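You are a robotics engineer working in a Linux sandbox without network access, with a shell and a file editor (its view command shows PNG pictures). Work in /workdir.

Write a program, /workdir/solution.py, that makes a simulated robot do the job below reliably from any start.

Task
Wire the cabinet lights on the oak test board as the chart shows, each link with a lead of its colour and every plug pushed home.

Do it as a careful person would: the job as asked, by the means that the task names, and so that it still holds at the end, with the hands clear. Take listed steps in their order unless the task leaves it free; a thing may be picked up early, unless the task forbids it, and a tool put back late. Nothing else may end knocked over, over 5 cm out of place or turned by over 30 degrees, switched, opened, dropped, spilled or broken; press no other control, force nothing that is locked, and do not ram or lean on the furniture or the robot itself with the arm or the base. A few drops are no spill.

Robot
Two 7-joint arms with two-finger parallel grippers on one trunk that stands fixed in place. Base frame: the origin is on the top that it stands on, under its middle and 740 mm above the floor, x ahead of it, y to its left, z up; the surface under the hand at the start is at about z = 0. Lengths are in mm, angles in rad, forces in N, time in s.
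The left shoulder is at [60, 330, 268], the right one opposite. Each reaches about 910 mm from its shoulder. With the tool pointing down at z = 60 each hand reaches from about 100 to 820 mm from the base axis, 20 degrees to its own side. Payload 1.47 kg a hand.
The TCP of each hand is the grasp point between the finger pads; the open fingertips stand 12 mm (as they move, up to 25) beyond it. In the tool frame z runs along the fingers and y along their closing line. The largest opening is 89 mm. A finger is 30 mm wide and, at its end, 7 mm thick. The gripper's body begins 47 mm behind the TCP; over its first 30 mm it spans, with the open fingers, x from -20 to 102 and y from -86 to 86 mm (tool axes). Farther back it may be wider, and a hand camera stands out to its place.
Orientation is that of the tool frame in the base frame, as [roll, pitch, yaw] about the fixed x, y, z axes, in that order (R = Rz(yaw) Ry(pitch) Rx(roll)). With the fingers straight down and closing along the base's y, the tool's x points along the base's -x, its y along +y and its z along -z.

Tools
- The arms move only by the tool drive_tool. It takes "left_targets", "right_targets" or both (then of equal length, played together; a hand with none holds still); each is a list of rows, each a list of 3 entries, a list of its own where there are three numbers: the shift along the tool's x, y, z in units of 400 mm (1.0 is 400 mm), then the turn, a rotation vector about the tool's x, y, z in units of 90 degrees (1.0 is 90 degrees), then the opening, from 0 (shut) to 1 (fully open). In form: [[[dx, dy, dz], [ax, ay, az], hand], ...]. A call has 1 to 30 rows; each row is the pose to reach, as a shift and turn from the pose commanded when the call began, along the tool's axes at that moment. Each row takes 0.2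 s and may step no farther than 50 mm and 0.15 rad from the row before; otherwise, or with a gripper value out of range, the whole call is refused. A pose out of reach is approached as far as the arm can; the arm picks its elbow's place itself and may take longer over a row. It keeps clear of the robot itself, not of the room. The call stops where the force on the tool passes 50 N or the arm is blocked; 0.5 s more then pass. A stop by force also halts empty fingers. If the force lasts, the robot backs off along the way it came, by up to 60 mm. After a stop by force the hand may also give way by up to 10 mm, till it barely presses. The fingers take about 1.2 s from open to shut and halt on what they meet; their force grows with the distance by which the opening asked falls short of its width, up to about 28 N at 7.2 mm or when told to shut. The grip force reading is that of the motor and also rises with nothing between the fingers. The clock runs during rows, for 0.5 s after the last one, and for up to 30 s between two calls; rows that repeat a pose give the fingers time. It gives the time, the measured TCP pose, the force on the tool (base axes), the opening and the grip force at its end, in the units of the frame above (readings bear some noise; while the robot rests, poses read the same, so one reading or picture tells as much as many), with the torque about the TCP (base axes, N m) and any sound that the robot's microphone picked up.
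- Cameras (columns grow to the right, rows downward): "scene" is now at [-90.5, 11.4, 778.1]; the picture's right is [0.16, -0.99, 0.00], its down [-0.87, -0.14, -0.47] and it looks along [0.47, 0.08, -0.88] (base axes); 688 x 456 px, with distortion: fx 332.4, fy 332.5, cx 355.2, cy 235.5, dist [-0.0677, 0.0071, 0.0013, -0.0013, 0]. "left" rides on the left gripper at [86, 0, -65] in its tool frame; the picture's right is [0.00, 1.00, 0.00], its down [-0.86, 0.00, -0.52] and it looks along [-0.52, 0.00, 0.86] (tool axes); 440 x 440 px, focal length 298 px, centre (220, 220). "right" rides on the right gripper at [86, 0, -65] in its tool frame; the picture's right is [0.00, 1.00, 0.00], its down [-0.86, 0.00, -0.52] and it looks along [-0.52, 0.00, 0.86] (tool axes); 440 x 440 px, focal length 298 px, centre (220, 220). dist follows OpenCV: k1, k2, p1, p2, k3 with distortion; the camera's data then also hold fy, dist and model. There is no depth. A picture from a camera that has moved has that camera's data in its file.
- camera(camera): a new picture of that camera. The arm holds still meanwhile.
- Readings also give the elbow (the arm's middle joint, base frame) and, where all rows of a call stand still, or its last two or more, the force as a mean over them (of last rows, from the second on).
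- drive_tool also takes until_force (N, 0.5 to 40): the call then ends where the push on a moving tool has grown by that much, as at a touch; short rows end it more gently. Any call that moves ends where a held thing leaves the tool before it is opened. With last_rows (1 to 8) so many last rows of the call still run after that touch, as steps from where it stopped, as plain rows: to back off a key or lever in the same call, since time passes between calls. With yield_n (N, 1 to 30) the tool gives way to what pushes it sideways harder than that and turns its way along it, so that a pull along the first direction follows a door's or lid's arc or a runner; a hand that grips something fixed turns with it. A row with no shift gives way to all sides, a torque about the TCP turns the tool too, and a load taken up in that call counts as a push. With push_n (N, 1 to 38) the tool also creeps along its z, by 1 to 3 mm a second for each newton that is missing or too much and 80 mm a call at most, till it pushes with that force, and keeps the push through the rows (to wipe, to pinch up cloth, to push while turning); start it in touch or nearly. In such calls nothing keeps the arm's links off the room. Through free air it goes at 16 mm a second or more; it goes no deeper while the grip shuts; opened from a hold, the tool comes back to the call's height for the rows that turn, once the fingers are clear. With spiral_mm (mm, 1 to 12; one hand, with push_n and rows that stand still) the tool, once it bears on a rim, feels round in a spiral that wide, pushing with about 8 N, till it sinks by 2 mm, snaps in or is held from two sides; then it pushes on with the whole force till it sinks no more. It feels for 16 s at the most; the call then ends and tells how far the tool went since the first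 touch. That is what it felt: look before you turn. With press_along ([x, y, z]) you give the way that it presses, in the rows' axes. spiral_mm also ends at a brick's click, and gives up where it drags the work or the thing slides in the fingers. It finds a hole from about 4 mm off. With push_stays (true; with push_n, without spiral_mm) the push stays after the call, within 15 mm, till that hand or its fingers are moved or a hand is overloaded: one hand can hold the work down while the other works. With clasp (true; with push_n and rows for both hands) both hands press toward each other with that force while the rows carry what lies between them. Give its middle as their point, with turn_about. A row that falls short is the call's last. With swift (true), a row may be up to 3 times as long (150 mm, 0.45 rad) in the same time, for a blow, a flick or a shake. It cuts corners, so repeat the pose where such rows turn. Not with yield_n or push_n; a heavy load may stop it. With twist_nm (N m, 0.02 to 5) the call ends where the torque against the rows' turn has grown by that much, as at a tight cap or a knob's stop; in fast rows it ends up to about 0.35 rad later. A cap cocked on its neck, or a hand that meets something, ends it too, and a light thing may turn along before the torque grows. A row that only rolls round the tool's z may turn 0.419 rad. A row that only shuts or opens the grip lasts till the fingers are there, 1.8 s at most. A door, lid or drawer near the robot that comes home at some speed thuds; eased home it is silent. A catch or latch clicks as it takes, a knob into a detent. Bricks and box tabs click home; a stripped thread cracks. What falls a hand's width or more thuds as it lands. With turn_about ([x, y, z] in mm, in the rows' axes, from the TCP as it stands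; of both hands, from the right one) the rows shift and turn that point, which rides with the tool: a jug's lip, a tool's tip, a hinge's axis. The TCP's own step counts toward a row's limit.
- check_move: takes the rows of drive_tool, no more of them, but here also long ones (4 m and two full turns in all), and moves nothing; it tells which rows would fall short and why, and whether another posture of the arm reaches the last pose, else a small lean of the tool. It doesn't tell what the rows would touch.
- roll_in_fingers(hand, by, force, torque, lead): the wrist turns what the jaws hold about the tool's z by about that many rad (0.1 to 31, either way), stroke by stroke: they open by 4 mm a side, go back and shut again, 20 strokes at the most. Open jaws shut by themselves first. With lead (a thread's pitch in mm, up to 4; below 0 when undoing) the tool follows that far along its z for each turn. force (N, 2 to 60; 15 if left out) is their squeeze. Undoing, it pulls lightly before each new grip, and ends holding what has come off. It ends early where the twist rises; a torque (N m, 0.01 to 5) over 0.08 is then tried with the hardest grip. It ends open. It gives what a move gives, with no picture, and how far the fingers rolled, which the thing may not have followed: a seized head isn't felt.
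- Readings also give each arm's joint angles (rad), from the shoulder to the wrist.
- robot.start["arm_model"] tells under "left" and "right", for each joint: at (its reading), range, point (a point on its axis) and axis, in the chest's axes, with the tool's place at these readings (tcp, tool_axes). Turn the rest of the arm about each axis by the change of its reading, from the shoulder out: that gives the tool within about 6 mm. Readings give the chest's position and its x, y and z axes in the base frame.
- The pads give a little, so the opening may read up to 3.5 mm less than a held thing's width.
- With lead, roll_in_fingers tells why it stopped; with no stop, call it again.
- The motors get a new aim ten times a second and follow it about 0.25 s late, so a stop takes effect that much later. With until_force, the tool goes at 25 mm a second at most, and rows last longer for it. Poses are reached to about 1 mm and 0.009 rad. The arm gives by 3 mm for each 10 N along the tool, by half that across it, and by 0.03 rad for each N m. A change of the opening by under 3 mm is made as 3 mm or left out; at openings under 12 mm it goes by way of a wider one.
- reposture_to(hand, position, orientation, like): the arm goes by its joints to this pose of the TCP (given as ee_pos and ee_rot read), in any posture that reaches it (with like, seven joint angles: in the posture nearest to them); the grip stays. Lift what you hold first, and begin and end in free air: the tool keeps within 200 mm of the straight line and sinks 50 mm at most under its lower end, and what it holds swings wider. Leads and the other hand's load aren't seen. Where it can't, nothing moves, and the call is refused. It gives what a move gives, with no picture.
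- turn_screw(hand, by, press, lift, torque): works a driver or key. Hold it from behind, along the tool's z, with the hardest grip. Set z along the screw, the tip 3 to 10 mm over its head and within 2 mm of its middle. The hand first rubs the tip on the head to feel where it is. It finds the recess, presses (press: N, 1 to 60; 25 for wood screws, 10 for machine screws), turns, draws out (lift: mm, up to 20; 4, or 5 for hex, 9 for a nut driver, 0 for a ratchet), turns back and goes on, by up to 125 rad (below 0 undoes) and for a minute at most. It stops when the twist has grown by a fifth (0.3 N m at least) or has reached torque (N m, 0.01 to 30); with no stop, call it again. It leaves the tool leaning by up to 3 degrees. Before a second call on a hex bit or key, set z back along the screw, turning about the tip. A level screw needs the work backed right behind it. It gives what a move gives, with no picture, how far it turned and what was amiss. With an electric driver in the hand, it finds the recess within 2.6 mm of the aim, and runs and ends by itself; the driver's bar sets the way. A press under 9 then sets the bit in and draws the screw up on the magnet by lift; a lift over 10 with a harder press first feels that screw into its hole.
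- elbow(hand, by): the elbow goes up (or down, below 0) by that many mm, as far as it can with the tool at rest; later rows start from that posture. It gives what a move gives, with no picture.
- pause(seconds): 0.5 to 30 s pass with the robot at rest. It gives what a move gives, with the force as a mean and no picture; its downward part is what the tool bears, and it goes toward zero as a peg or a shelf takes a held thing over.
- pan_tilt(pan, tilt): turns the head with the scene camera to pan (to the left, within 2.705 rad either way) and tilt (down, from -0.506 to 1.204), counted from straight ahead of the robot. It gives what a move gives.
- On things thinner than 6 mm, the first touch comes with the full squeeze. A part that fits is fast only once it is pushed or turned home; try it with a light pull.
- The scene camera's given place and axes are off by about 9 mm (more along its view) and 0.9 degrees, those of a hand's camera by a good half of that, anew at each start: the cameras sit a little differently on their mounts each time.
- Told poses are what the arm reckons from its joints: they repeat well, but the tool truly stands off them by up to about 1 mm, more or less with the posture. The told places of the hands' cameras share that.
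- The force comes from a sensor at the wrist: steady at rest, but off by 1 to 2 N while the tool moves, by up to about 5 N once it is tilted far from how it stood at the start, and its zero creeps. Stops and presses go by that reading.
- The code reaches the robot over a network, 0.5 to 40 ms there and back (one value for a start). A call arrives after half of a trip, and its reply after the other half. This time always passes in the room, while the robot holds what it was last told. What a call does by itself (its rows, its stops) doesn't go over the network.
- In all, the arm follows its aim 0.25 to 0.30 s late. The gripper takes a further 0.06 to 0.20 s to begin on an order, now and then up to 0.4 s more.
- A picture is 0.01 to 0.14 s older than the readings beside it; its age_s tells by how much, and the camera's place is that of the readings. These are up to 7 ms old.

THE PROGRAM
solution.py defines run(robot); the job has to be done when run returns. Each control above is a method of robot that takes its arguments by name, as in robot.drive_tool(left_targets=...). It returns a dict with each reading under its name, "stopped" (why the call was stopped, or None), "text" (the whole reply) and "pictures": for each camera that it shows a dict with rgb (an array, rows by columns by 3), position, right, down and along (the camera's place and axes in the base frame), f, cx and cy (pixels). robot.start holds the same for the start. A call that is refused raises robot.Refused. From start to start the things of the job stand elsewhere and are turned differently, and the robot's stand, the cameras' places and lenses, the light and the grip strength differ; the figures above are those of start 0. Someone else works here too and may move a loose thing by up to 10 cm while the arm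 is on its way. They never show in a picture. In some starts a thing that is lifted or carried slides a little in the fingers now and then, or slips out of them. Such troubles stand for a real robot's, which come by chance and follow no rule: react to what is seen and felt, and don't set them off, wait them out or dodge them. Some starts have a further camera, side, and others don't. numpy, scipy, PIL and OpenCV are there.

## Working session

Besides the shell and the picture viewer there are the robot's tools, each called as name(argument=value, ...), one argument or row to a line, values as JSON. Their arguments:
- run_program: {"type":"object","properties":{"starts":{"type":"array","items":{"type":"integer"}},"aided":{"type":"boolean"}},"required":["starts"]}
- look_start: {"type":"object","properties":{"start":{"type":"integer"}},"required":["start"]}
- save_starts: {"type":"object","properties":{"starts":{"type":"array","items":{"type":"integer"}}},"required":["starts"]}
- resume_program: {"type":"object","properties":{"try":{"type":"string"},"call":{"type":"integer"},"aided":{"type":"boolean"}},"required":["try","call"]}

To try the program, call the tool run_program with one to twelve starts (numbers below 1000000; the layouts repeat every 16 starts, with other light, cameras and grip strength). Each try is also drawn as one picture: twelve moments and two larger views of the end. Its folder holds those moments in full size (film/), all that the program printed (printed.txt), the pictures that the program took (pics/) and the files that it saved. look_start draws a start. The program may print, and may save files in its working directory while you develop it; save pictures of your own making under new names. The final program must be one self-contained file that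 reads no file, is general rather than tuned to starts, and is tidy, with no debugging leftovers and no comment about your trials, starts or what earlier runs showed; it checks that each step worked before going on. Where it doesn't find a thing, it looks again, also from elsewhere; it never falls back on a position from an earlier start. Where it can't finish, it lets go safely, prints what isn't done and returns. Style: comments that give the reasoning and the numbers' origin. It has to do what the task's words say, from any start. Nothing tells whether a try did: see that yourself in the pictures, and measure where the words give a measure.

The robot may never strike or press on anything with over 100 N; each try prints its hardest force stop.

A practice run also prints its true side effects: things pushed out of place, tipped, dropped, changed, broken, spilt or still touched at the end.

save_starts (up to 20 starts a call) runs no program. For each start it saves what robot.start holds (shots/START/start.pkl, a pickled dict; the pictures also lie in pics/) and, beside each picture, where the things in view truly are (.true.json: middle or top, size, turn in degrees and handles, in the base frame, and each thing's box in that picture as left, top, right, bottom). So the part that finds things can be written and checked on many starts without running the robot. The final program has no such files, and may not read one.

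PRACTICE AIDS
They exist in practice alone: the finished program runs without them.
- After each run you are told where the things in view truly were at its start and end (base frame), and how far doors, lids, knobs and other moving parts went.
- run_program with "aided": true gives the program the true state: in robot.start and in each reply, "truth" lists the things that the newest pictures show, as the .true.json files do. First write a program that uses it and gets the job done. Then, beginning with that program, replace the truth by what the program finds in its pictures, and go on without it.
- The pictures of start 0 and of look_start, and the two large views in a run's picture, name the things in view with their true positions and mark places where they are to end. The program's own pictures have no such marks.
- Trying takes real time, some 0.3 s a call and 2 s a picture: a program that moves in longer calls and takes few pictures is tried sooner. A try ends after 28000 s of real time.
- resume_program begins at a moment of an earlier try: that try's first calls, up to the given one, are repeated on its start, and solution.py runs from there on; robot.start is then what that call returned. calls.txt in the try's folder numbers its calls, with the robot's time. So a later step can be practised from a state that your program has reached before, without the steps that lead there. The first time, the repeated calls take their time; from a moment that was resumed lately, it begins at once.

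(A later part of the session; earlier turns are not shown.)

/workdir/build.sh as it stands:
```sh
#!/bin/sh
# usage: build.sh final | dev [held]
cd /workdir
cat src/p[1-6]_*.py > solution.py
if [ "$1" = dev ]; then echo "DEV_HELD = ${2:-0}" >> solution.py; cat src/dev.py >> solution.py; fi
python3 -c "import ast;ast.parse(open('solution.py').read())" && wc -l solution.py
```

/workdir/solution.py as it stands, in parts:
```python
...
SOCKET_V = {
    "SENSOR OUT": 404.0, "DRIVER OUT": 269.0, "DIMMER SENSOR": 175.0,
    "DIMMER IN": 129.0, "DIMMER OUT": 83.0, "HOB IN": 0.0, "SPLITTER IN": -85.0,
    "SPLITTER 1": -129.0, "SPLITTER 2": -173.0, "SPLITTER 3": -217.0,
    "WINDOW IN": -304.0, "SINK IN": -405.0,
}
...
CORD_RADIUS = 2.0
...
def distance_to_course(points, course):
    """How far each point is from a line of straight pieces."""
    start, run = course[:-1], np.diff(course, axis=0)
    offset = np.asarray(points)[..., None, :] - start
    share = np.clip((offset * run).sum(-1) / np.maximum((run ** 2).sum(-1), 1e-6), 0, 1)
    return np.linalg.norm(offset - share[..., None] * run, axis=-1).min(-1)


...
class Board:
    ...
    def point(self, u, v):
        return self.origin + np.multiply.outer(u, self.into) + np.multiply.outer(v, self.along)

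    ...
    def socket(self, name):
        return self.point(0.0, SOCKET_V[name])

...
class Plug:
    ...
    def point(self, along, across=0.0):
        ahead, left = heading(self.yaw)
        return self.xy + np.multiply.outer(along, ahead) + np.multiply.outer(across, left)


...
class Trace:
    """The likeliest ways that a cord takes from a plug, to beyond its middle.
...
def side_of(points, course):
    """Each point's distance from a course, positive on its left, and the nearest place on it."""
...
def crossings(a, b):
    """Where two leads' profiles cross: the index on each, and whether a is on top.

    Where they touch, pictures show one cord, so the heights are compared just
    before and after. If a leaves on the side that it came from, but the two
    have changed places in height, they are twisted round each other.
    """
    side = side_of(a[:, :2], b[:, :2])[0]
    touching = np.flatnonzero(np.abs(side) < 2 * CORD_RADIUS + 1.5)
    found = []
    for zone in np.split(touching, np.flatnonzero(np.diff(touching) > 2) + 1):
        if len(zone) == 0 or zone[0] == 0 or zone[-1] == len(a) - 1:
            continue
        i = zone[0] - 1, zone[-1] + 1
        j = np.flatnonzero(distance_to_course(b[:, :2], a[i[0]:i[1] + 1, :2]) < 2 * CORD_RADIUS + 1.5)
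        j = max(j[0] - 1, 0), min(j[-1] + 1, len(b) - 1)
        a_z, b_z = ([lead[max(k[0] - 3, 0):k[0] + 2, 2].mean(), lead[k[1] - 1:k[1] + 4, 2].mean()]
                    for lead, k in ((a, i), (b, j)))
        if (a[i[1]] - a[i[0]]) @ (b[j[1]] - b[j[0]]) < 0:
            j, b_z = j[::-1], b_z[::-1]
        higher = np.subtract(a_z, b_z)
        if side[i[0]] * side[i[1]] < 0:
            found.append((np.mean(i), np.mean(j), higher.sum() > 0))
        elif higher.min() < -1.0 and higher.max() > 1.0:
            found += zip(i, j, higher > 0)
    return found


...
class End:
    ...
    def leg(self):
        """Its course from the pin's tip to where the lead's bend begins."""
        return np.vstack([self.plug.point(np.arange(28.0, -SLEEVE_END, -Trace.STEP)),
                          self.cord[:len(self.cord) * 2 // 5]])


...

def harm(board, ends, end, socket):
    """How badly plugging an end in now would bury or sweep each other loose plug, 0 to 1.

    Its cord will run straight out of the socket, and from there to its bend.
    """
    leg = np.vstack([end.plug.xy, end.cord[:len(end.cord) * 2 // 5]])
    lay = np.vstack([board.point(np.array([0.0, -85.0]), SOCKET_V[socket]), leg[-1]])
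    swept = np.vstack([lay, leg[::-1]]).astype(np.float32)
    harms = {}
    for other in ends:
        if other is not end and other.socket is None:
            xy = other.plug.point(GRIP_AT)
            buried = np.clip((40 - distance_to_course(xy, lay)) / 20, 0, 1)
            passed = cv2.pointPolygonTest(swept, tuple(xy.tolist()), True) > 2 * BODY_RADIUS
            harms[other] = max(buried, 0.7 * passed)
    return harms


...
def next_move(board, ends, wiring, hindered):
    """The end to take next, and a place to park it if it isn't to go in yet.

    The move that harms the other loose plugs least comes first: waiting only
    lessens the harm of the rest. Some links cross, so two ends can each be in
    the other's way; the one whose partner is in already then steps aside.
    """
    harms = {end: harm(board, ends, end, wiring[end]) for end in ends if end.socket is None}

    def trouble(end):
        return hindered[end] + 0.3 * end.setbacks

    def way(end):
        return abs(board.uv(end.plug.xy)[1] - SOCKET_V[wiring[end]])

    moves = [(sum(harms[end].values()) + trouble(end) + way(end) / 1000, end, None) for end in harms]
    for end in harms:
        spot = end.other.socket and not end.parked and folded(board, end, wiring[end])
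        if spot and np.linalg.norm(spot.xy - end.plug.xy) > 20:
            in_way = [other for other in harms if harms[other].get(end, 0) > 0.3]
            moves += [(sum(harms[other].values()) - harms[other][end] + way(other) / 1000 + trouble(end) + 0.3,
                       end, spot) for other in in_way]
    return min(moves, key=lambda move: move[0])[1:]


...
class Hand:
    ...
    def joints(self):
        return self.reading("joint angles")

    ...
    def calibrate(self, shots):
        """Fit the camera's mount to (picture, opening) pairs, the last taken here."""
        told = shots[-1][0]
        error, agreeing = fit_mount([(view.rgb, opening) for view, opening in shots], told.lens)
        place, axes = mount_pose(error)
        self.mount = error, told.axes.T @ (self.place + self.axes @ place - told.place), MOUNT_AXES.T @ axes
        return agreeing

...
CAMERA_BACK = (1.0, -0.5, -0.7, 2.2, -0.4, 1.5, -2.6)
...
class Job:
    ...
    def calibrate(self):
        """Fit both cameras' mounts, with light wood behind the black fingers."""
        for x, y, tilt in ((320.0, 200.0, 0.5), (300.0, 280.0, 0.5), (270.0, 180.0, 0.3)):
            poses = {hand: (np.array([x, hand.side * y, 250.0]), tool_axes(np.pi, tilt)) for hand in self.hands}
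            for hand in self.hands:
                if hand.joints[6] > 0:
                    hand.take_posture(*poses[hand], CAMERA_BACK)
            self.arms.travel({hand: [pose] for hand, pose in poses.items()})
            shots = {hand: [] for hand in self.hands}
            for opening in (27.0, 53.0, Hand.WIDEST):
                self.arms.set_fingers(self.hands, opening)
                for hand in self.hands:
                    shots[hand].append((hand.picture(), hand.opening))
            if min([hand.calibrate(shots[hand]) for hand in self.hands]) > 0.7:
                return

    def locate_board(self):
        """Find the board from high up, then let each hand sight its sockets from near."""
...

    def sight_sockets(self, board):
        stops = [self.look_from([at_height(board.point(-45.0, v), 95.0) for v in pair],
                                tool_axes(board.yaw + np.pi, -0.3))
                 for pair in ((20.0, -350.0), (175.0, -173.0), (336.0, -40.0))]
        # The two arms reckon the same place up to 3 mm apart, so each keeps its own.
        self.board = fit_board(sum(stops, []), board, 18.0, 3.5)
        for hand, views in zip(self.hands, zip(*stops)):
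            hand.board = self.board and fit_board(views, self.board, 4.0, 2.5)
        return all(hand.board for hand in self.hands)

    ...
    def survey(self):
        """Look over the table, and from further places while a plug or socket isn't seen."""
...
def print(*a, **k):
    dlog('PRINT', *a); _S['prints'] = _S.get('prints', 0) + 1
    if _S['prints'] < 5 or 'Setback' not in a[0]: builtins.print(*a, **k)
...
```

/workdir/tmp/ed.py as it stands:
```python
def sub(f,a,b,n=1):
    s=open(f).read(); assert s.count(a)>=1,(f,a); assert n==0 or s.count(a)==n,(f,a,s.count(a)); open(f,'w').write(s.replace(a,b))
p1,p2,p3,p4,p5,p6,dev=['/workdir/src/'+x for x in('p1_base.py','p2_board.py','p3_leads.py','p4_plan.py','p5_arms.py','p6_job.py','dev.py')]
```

View /workdir/tmp/a.png

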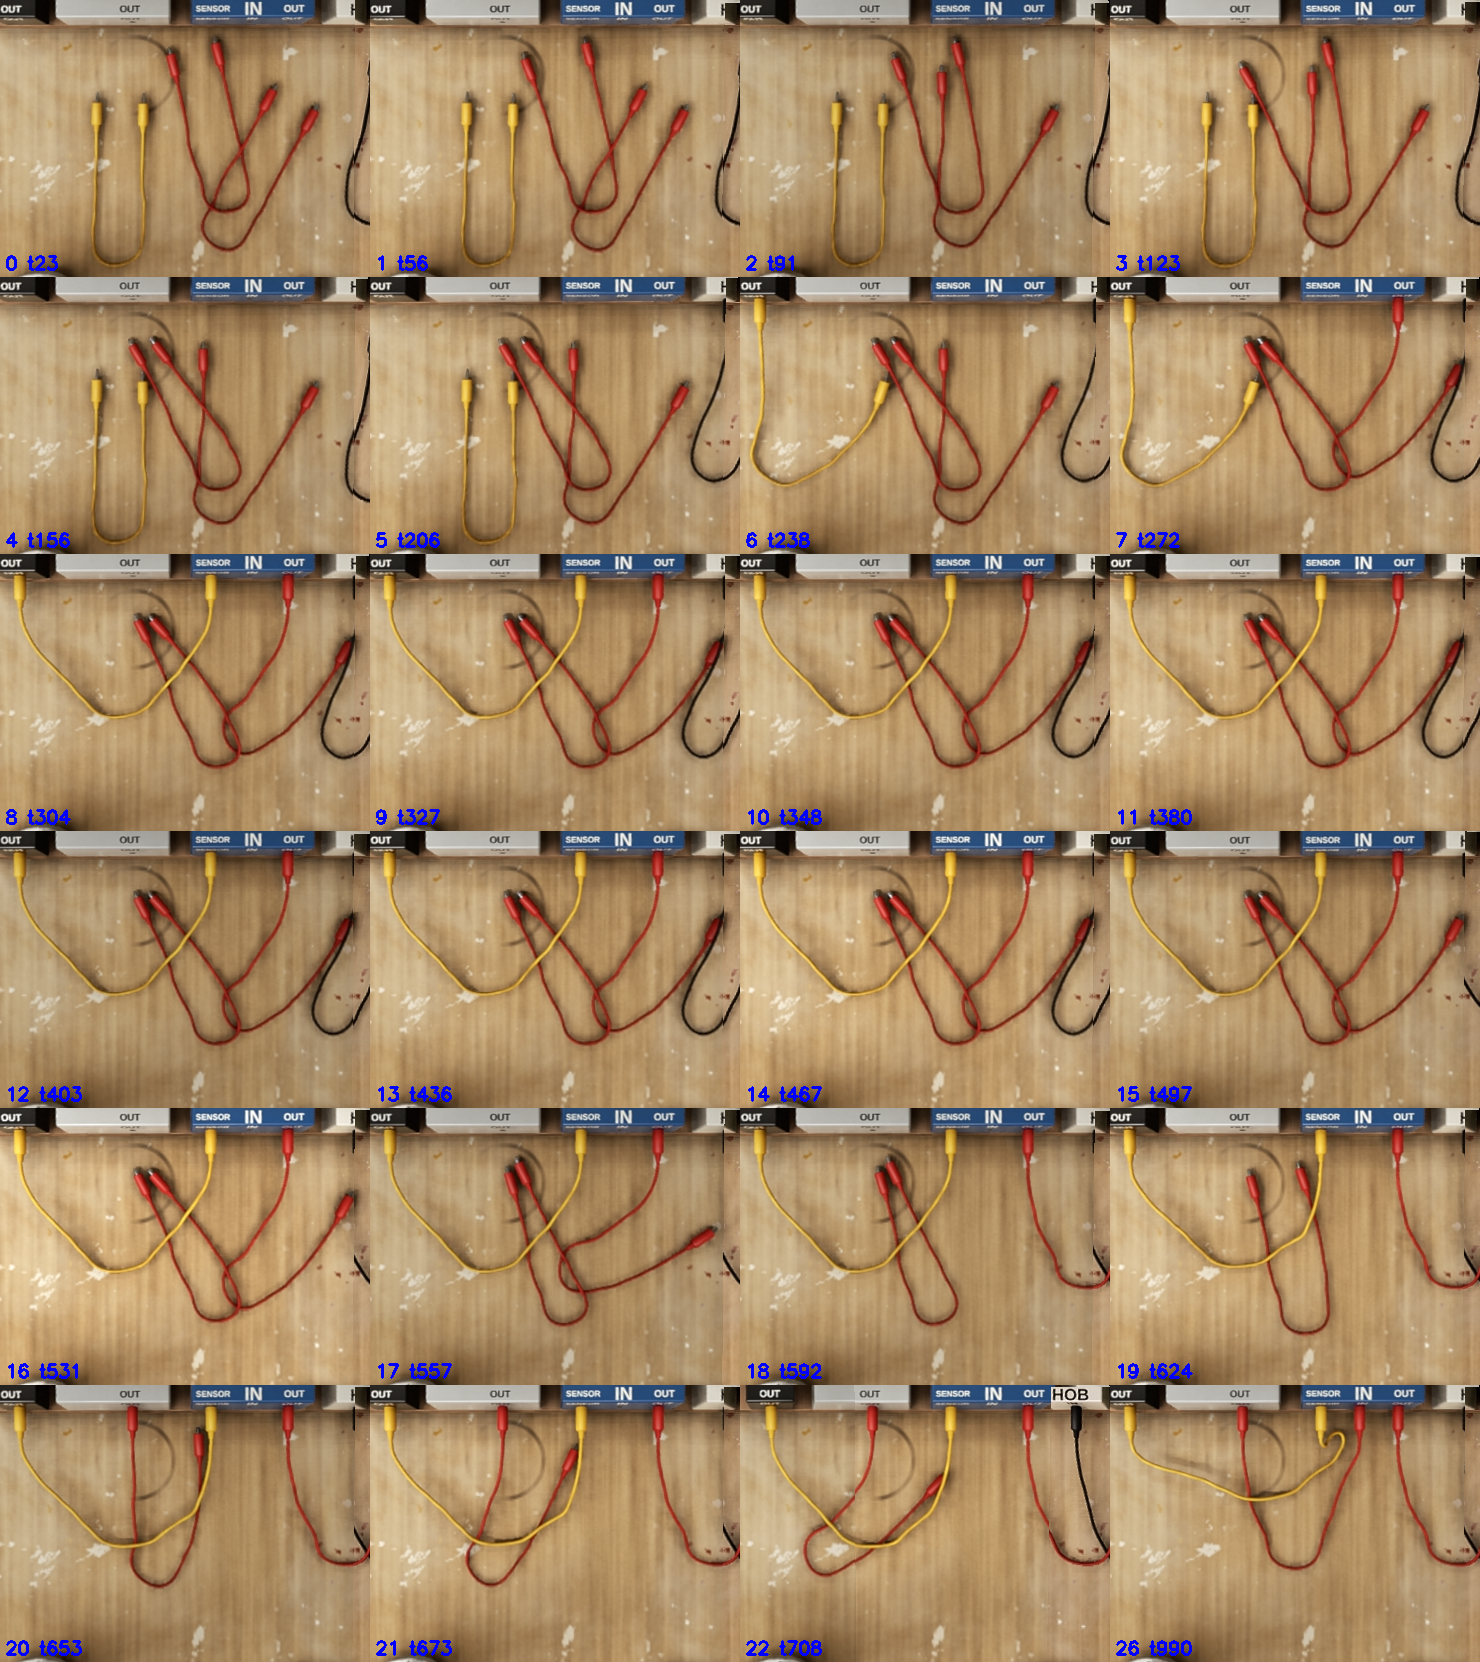

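```bash
cd /workdir && head -75 runs/026_start119/dev.txt | cut -c1-200; for r in runs/026_* runs/024_*; do grep -h ' view [0-9] left' $r/dev.txt | sed -n '4p' | cut -c1-100; done
```

```text
[    0]   #1 4  l [320.1, 200.2, 249.7] F[0.0, -0.7, 0.0] op88.8 r [320.0, -199.5, 250.1] F[-0.8, 0.8, 0.4] op88.8 el [480, -354]  
[    1]   #2 1  l [319.9, 199.9, 249.6] F[0.0, -0.5, 0.0] op26.9 r [320.0, -199.6, 250.3] F[-0.7, 0.7, 0.4] op27.2 el [480, -354]  
[    3]   #5 1  l [320.0, 199.8, 249.6] F[0.0, -0.5, -0.2] op52.8 r [320.0, -199.6, 250.3] F[-0.7, 0.9, 0.6] op53.1 el [480, -354]  
[    4]   #8 1  l [319.8, 199.9, 250.8] F[0.1, -0.5, -0.1] op88.8 r [320.0, -199.6, 250.2] F[-0.5, 1.0, 0.4] op88.8 el [481, -354]  
[    6] CAL left 0.93 [0.435, 3.245, 2.78, 0.017, -0.001, 0.006, -0.037]
[    6] CAL right 0.9 [-3.907, -4.294, 4.589, 0.003, 0.001, -0.006, -0.166]
[    6]   #11 4  l [383.4, 229.6, 319.5] F[0.0, -0.3, 0.0] op88.8 r [383.5, -230.1, 319.9] F[-0.6, 0.6, 0.2] op88.8 el [477, -357]  
[    8]   view 0 left [1.6, -0.6, -1.0, 2.0, -0.3, 1.8, -2.4]
[    8]   view 1 right [0.6, -0.2, -0.3, 2.0, 0.0, 1.7, -2.8]
[    8]   #14 7  l [446.5, 103.5, 95.4] F[-0.3, 0.1, 0.2] op88.8 r [445.2, -266.8, 95.0] F[0.7, -0.5, -0.2] op88.8 el [329, -346]  
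[   11]   view 2 left [2.4, -0.1, -1.9, 2.5, -0.7, 0.4, -2.0]
[   11]   view 3 right [0.5, -0.2, -0.4, 2.8, -0.4, 0.3, -2.7]
[   11]   #17 5  l [443.8, 257.6, 95.1] F[-0.2, 0.3, 0.0] op88.8 r [445.5, -90.1, 94.0] F[0.6, -0.6, -0.4] op88.8 el [288, -291]  
[   13]   view 4 left [2.7, 0.2, -2.4, 2.8, 0.2, 0.2, -3.1]
[   13]   view 5 right [0.6, 0.1, -0.1, 2.5, -0.5, 0.4, -2.2]
[   13]   #20 5  l [444.4, 317.1, 93.7] F[-0.4, 0.1, -0.1] op88.8 r [445.1, -0.7, 95.8] F[0.9, -0.5, -0.5] op88.8 el [320, -255]  
[   14]   #21 3  l [444.3, 324.6, 93.4] F[-0.4, 0.2, 0.1] op88.8 r [444.2, 42.6, 94.1] F[0.5, -0.3, -0.6] op88.8 el [324, -235]  
[   15] PRINT Setback: a hand didn't arrive (out of reach).
[   15]   #22 1  l [444.4, 324.5, 93.4] F[-0.3, 0.3, 0.0] op88.8 el [324]  
[   16]   #23 2 {'until_force': 5.0} l [445.0, 324.8, 115.2] F[-0.2, 0.2, -0.1] op88.8 el [322]  
[   18]   #24 6 {'until_force': 5.0} l [445.0, 322.9, 152.8] F[-0.4, 0.3, -0.1] op88.8 el [318]  
[   21]   #25 4 {'until_force': 5.0} l [446.0, 322.5, 201.6] F[-0.3, 0.3, 0.1] op88.8 el [314]  
[   24]   #26 1  r [444.3, 42.8, 94.3] F[0.4, -0.6, -0.5] op88.8 el [-235]  
[   25]   #27 2 {'until_force': 5.0} r [444.8, 43.5, 115.9] F[0.3, -0.5, -0.5] op88.8 el [-242]  
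[   27]   #28 6 {'until_force': 5.0} r [444.5, 42.7, 230.7] F[0.6, -0.5, -0.6] op88.8 el [-275]  
[   32]   #29 7  l [320.4, 199.7, 250.5] F[0.2, -0.6, 0.2] op88.8 r [320.5, -200.3, 250.6] F[-0.9, 0.6, 0.6] op88.8 el [282, -351]  
[   34]   #30 1  l [320.2, 199.6, 250.2] F[0.1, -0.2, 0.2] op27.2 r [320.6, -200.4, 250.4] F[-0.8, 0.9, 0.4] op26.9 el [283, -349]  
[   36]   #33 1  l [320.2, 199.6, 250.1] F[0.1, -0.3, 0.1] op53.1 r [320.7, -200.4, 250.3] F[-0.6, 0.8, 0.3] op52.8 el [283, -349]  
[   37]   #36 1  l [320.2, 199.6, 250.1] F[0.1, -0.4, 0.0] op88.8 r [320.7, -200.4, 250.3] F[-0.7, 0.9, 0.3] op88.8 el [283, -349]  
[   38] CAL left 0.94 [0.406, 3.273, 3.38, 0.014, -0.001, 0.006, 0.042]
[   38] CAL right 0.9 [-4.034, -4.199, 4.247, 0.006, 0.0, -0.006, -0.216]
[   38]   #39 4  l [382.7, 229.8, 320.1] F[0.0, -0.1, -0.1] op88.8 r [383.4, -229.6, 319.8] F[-0.5, 0.4, 0.2] op88.8 el [285, -353]  
[   40]   view 6 left [2.7, 0.3, -2.5, 2.0, 0.2, 1.7, -3.0]
[   40]   view 7 right [0.6, -0.2, -0.3, 2.0, 0.0, 1.7, -2.8]
[   40]   #42 7  l [443.0, 102.8, 95.2] F[-0.3, 0.2, 0.1] op88.8 r [441.4, -265.0, 94.3] F[0.5, -0.6, -0.4] op88.8 el [321, -343]  
[   43]   view 8 left [2.4, -0.1, -1.9, 2.5, -0.6, 0.4, -2.1]
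[   43]   view 9 right [0.4, -0.2, -0.3, 2.8, -0.3, 0.3, -2.7]
[   43]   #45 5  l [443.7, 259.9, 95.0] F[-0.2, 0.1, 0.2] op88.8 r [443.5, -88.0, 95.2] F[0.5, -0.8, -0.4] op88.8 el [289, -293]  
[   45]   view 10 left [2.7, 0.2, -2.4, 2.8, 0.2, 0.2, -3.1]
[   45]   view 11 right [0.6, 0.1, 0.0, 2.5, -0.5, 0.4, -2.1]
[   45]   #48 5  l [445.7, 331.4, 93.4] F[-0.2, 0.2, 0.3] op88.8 r [444.5, -1.4, 95.2] F[0.5, -0.5, -0.5] op88.8 el [325, -258]  
[   47]   #49 2  l [445.7, 331.4, 93.5] F[-0.2, 0.2, 0.2] op88.8 r [443.7, 22.5, 96.0] F[0.5, -0.7, -0.5] op88.8 el [325, -248]  
[   48] PRINT Setback: a hand didn't arrive (out of reach).
[   48]   #50 1  l [445.7, 331.4, 93.5] F[-0.3, 0.3, 0.1] op88.8 el [325]  
[   49]   #51 2 {'until_force': 5.0} l [445.8, 332.5, 104.2] F[-0.1, 0.2, 0.1] op88.8 el [323]  
[   50]   #52 1 {'until_force': 5.0} l [446.1, 333.5, 108.6] F[-0.4, 0.3, 0.1] op88.8 el [323]  
[   51]   #53 7 {'until_force': 5.0} l [446.6, 334.8, 126.0] F[-0.2, 0.3, -0.1] op88.8 el [322]  
[   52]   #54 6 {'until_force': 5.0} l [446.4, 337.3, 142.9] F[-0.3, 0.4, 0.2] op88.8 el [321]  
[   54]   #55 1  r [443.7, 22.3, 95.9] F[0.5, -0.8, -0.3] op88.8 el [-248]  
[   55]   #56 1 {'until_force': 5.0} r [443.4, 22.5, 115.0] F[0.4, -0.5, -0.5] op88.8 el [-256]  
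[   56]   #57 6 {'until_force': 5.0} r [443.2, 22.2, 230.4] F[0.4, -0.5, -0.7] op88.8 el [-286]  
[   61]   #58 7  l [320.0, 199.4, 249.4] F[-0.1, -0.4, -0.1] op88.8 r [319.6, -199.7, 249.4] F[-0.8, 0.6, 0.2] op88.8 el [282, -344]  
[   63]   #59 1  l [320.2, 199.6, 249.4] F[0.1, -0.1, 0.1] op26.9 r [319.1, -199.7, 249.5] F[-0.7, 0.8, 0.6] op26.4 el [283, -343]  
[   65]   #62 1  l [320.2, 199.6, 249.3] F[0.2, -0.4, 0.1] op52.8 r [319.1, -199.7, 249.5] F[-0.7, 0.8, 0.4] op52.5 el [283, -343]  
[   66]   #65 1  l [320.1, 199.6, 249.3] F[0.1, -0.3, 0.1] op88.8 r [319.1, -199.7, 249.5] F[-0.7, 0.9, 0.4] op88.3 el [283, -343]  
[   68] CAL left 0.93 [0.399, 3.289, 2.813, 0.017, -0.001, 0.006, -0.033]
[   68] CAL right 0.91 [-4.134, -4.222, 4.445, 0.006, 0.001, -0.005, -0.152]
[   68]   #68 4  l [383.0, 229.4, 320.5] F[-0.3, -0.3, -0.1] op88.8 r [384.1, -230.2, 319.5] F[-0.5, 0.6, 0.2] op88.3 el [284, -343]  
[   70]   view 12 left [2.7, 0.3, -2.5, 2.0, 0.2, 1.7, -3.1]
[   70]   view 13 right [0.4, -0.2, -0.2, 2.0, 0.0, 1.7, -2.9]
[   70]   #71 7  l [443.4, 101.3, 94.8] F[-0.3, 0.3, 0.3] op88.8 r [443.6, -267.9, 94.9] F[0.4, -0.3, -0.3] op88.3 el [334, -336]  
[   73]   view 14 left [2.4, -0.2, -1.8, 2.5, -0.7, 0.5, -2.0]
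[   73]   view 15 right [0.3, -0.2, -0.2, 2.8, -0.3, 0.2, -2.8]
[   73]   #74 5  l [442.2, 256.7, 94.4] F[-0.4, 0.4, 0.4] op88.8 r [443.5, -91.5, 94.9] F[0.7, -0.8, -0.4] op88.3 el [443, -295]  
[   75]   view 16 left [1.4, -0.4, -1.3, 2.7, -1.0, 0.5, -2.2]
[   75]   view 17 right [0.4, 0.0, 0.1, 2.5, -0.5, 0.4, -2.1]
[   75]   #77 5  l [442.4, 415.9, 94.8] F[-0.3, 0.3, 0.1] op88.8 r [443.1, 40.3, 94.4] F[0.5, -0.6, -0.5] op88.3 el [505, -245]  
[   77]   view 18 left [1.0, -0.7, -1.4, 2.7, -1.1, 0.6, -2.6]
[   77]   view 19 right [0.6, 0.3, 0.2, 2.2, -0.5, 0.6, -1.9]
[   77] BOARD True [488.2, 81.2] [([488.0, 85.3], -0.04), ([485.0, 85.4], 0.03)]
[   77]   #80 2  r [443.0, 40.4, 170.5] F[0.6, -0.5, -0.5] op88.3 el [-266]  
[   79] REPOSTURE right [0.3, -0.7, 0.3, 2.3, 0.1, 1.3, 0.5] None
[   82]   #82 2  l [442.6, 416.2, 169.4] F[-0.1, 0.5, 0.0] op88.8 el [515]  
[   83] REPOSTURE left [0.2, -0.9, -0.1, 2.5, -0.1, 1.4, 0.2] None
[   88]   #84 2  l [331.6, 301.4, 340.1] F[-0.1, 0.3, 0.2] op88.8 r [329.0, -148.7, 340.2] F[0.6, -0.3, -0.4] op88.3 el [377, -362]  
[   15]   view 6 left [1.1, -0.5, -1.4, 2.7, -1.0, 0.5, -2.5]
[   14]   view 6 left [0.8, -0.3, -0.9, 2.8, -0.6, 0.3, -2.7]
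[   15]   view 6 left [0.9, -0.2, -0.8, 2.7, -0.6, 0.3, -2.6]
[   15]   view 6 left [0.5, -0.4, -0.4, 2.9, -0.6, 0.3, -2.5]
[   14]   view 6 left [0.8, -0.4, -0.7, 2.9, -0.8, 0.4, -2.4]
[   15]   view 6 left [1.0, -0.7, -1.4, 2.7, -1.2, 0.6, -2.6]
[   14]   view 6 left [0.5, -0.2, -0.4, 2.8, -0.4, 0.3, -2.7]
[   15]   view 6 left [0.5, -0.2, -0.7, 2.8, -0.3, 0.2, -3.1]
[   40]   view 6 left [2.7, 0.3, -2.5, 2.0, 0.2, 1.7, -3.0]
[   14]   view 6 left [0.6, -0.2, -0.5, 2.8, -0.4, 0.3, -2.7]
[   15]   view 6 left [0.5, -0.4, -0.5, 2.9, -0.7, 0.3, -2.4]
[   14]   view 6 left [0.5, -0.2, -0.7, 2.8, -0.3, 0.3, -3.0]
[   20]   view 6 left [0.6, -0.5, -1.0, 2.9, -0.9, 0.4, -2.7]
[   14]   view 6 left [1.1, -0.5, -1.4, 2.7, -1.0, 0.5, -2.5]
[   15]   view 6 left [0.8, -0.3, -0.9, 2.8, -0.6, 0.3, -2.7]
[   21]   view 6 left [0.9, -0.4, -1.2, 2.7, -0.7, 0.3, -2.9]
[   15]   view 6 left [0.3, -0.5, -0.6, 3.0, -0.6, 0.3, -2.8]
[   15]   view 6 left [0.5, -0.2, -0.4, 2.8, -0.4, 0.3, -2.7]
[   15]   view 6 left [0.9, -0.2, -0.8, 2.7, -0.6, 0.3, -2.6]
[   15]   view 6 left [0.5, -0.4, -0.4, 2.9, -0.6, 0.3, -2.5]
[   14]   view 6 left [0.5, -0.2, -0.7, 2.8, -0.4, 0.2, -3.0]
[   14]   view 6 left [0.4, -0.2, -0.3, 2.8, -0.3, 0.2, -2.8]
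[   15]   view 6 left [0.4, -0.1, -0.3, 2.8, -0.3, 0.2, -2.8]
[   15]   view 6 left [0.2, -0.1, 0.1, 2.7, -0.3, 0.3, -2.6]
```

```bash
cd /workdir && cat > tmp/e.py <<'E'
exec(open('/workdir/tmp/ed.py').read())
sub(p3,'''        j = np.flatnonzero(distance_to_course(b[:, :2], a[i[0]:i[1] + 1, :2]) < 2 * CORD_RADIUS + 1.5)
''','''        distance = distance_to_course(b[:, :2], a[i[0]:i[1] + 1, :2])
        j = np.flatnonzero(distance <= max(distance.min(), 2 * CORD_RADIUS + 1.5))
''')
sub(p6,'''                if hand.joints[6] > 0:
''','''                if (np.abs(hand.joints - CAMERA_BACK)[[2, 6]] > (0.7, 1.5)).any():
''')
sub(p6,"for pair in ((20.0, -350.0), (175.0, -173.0), (336.0, -40.0))]","for pair in ((336.0, -40.0), (175.0, -173.0), (20.0, -350.0))]")
sub(p6,'''    def sight_sockets(self, board):
''','''    def sight_sockets(self, board):
        """Look at the modules' fronts from left to right: the left elbow folds inward only at the last stop."""
''')
sub(p4,'''def harm(board, ends, end, socket):
    """How badly plugging an end in now would bury or sweep each other loose plug, 0 to 1.

    Its cord will run straight out of the socket, and from there to its bend.
    """''','''def harm(board, ends, end, wiring):
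    """How badly plugging an end in now would bury, sweep or pen each other loose plug, 0 to 1.

    Its cord will run straight out of the socket, and from there to its bend. A
    plug is penned if its own cord passes under that and it has to go back over.
    """''')
sub(p4,"board.point(np.array([0.0, -85.0]), SOCKET_V[socket]), leg[-1]])","board.point(np.array([0.0, -85.0]), SOCKET_V[wiring[end]]), leg[-1]])")
sub(p4,'''            harms[other] = max(buried, 0.7 * passed)
''','''            sides = side_of(np.array([xy, board.socket(wiring[other])]), lay)[0]
            penned = sides.prod() < 0 and distance_to_course(other.leg(), lay).min() < Trace.STEP
            harms[other] = max(buried, 0.7 * passed, 0.5 * penned)
''')
sub(p4,"harm(board, ends, end, wiring[end]) for end","harm(board, ends, end, wiring) for end")
E
python3 tmp/e.py && ./build.sh dev && cat >> solution.py <<'E'

def _work(j):
    try:
        j.calibrate(); j.locate_board(); j.survey()
    except Setback as s: builtins.print(s)
Job.work=_work
E
```

```text
1863 solution.py
```

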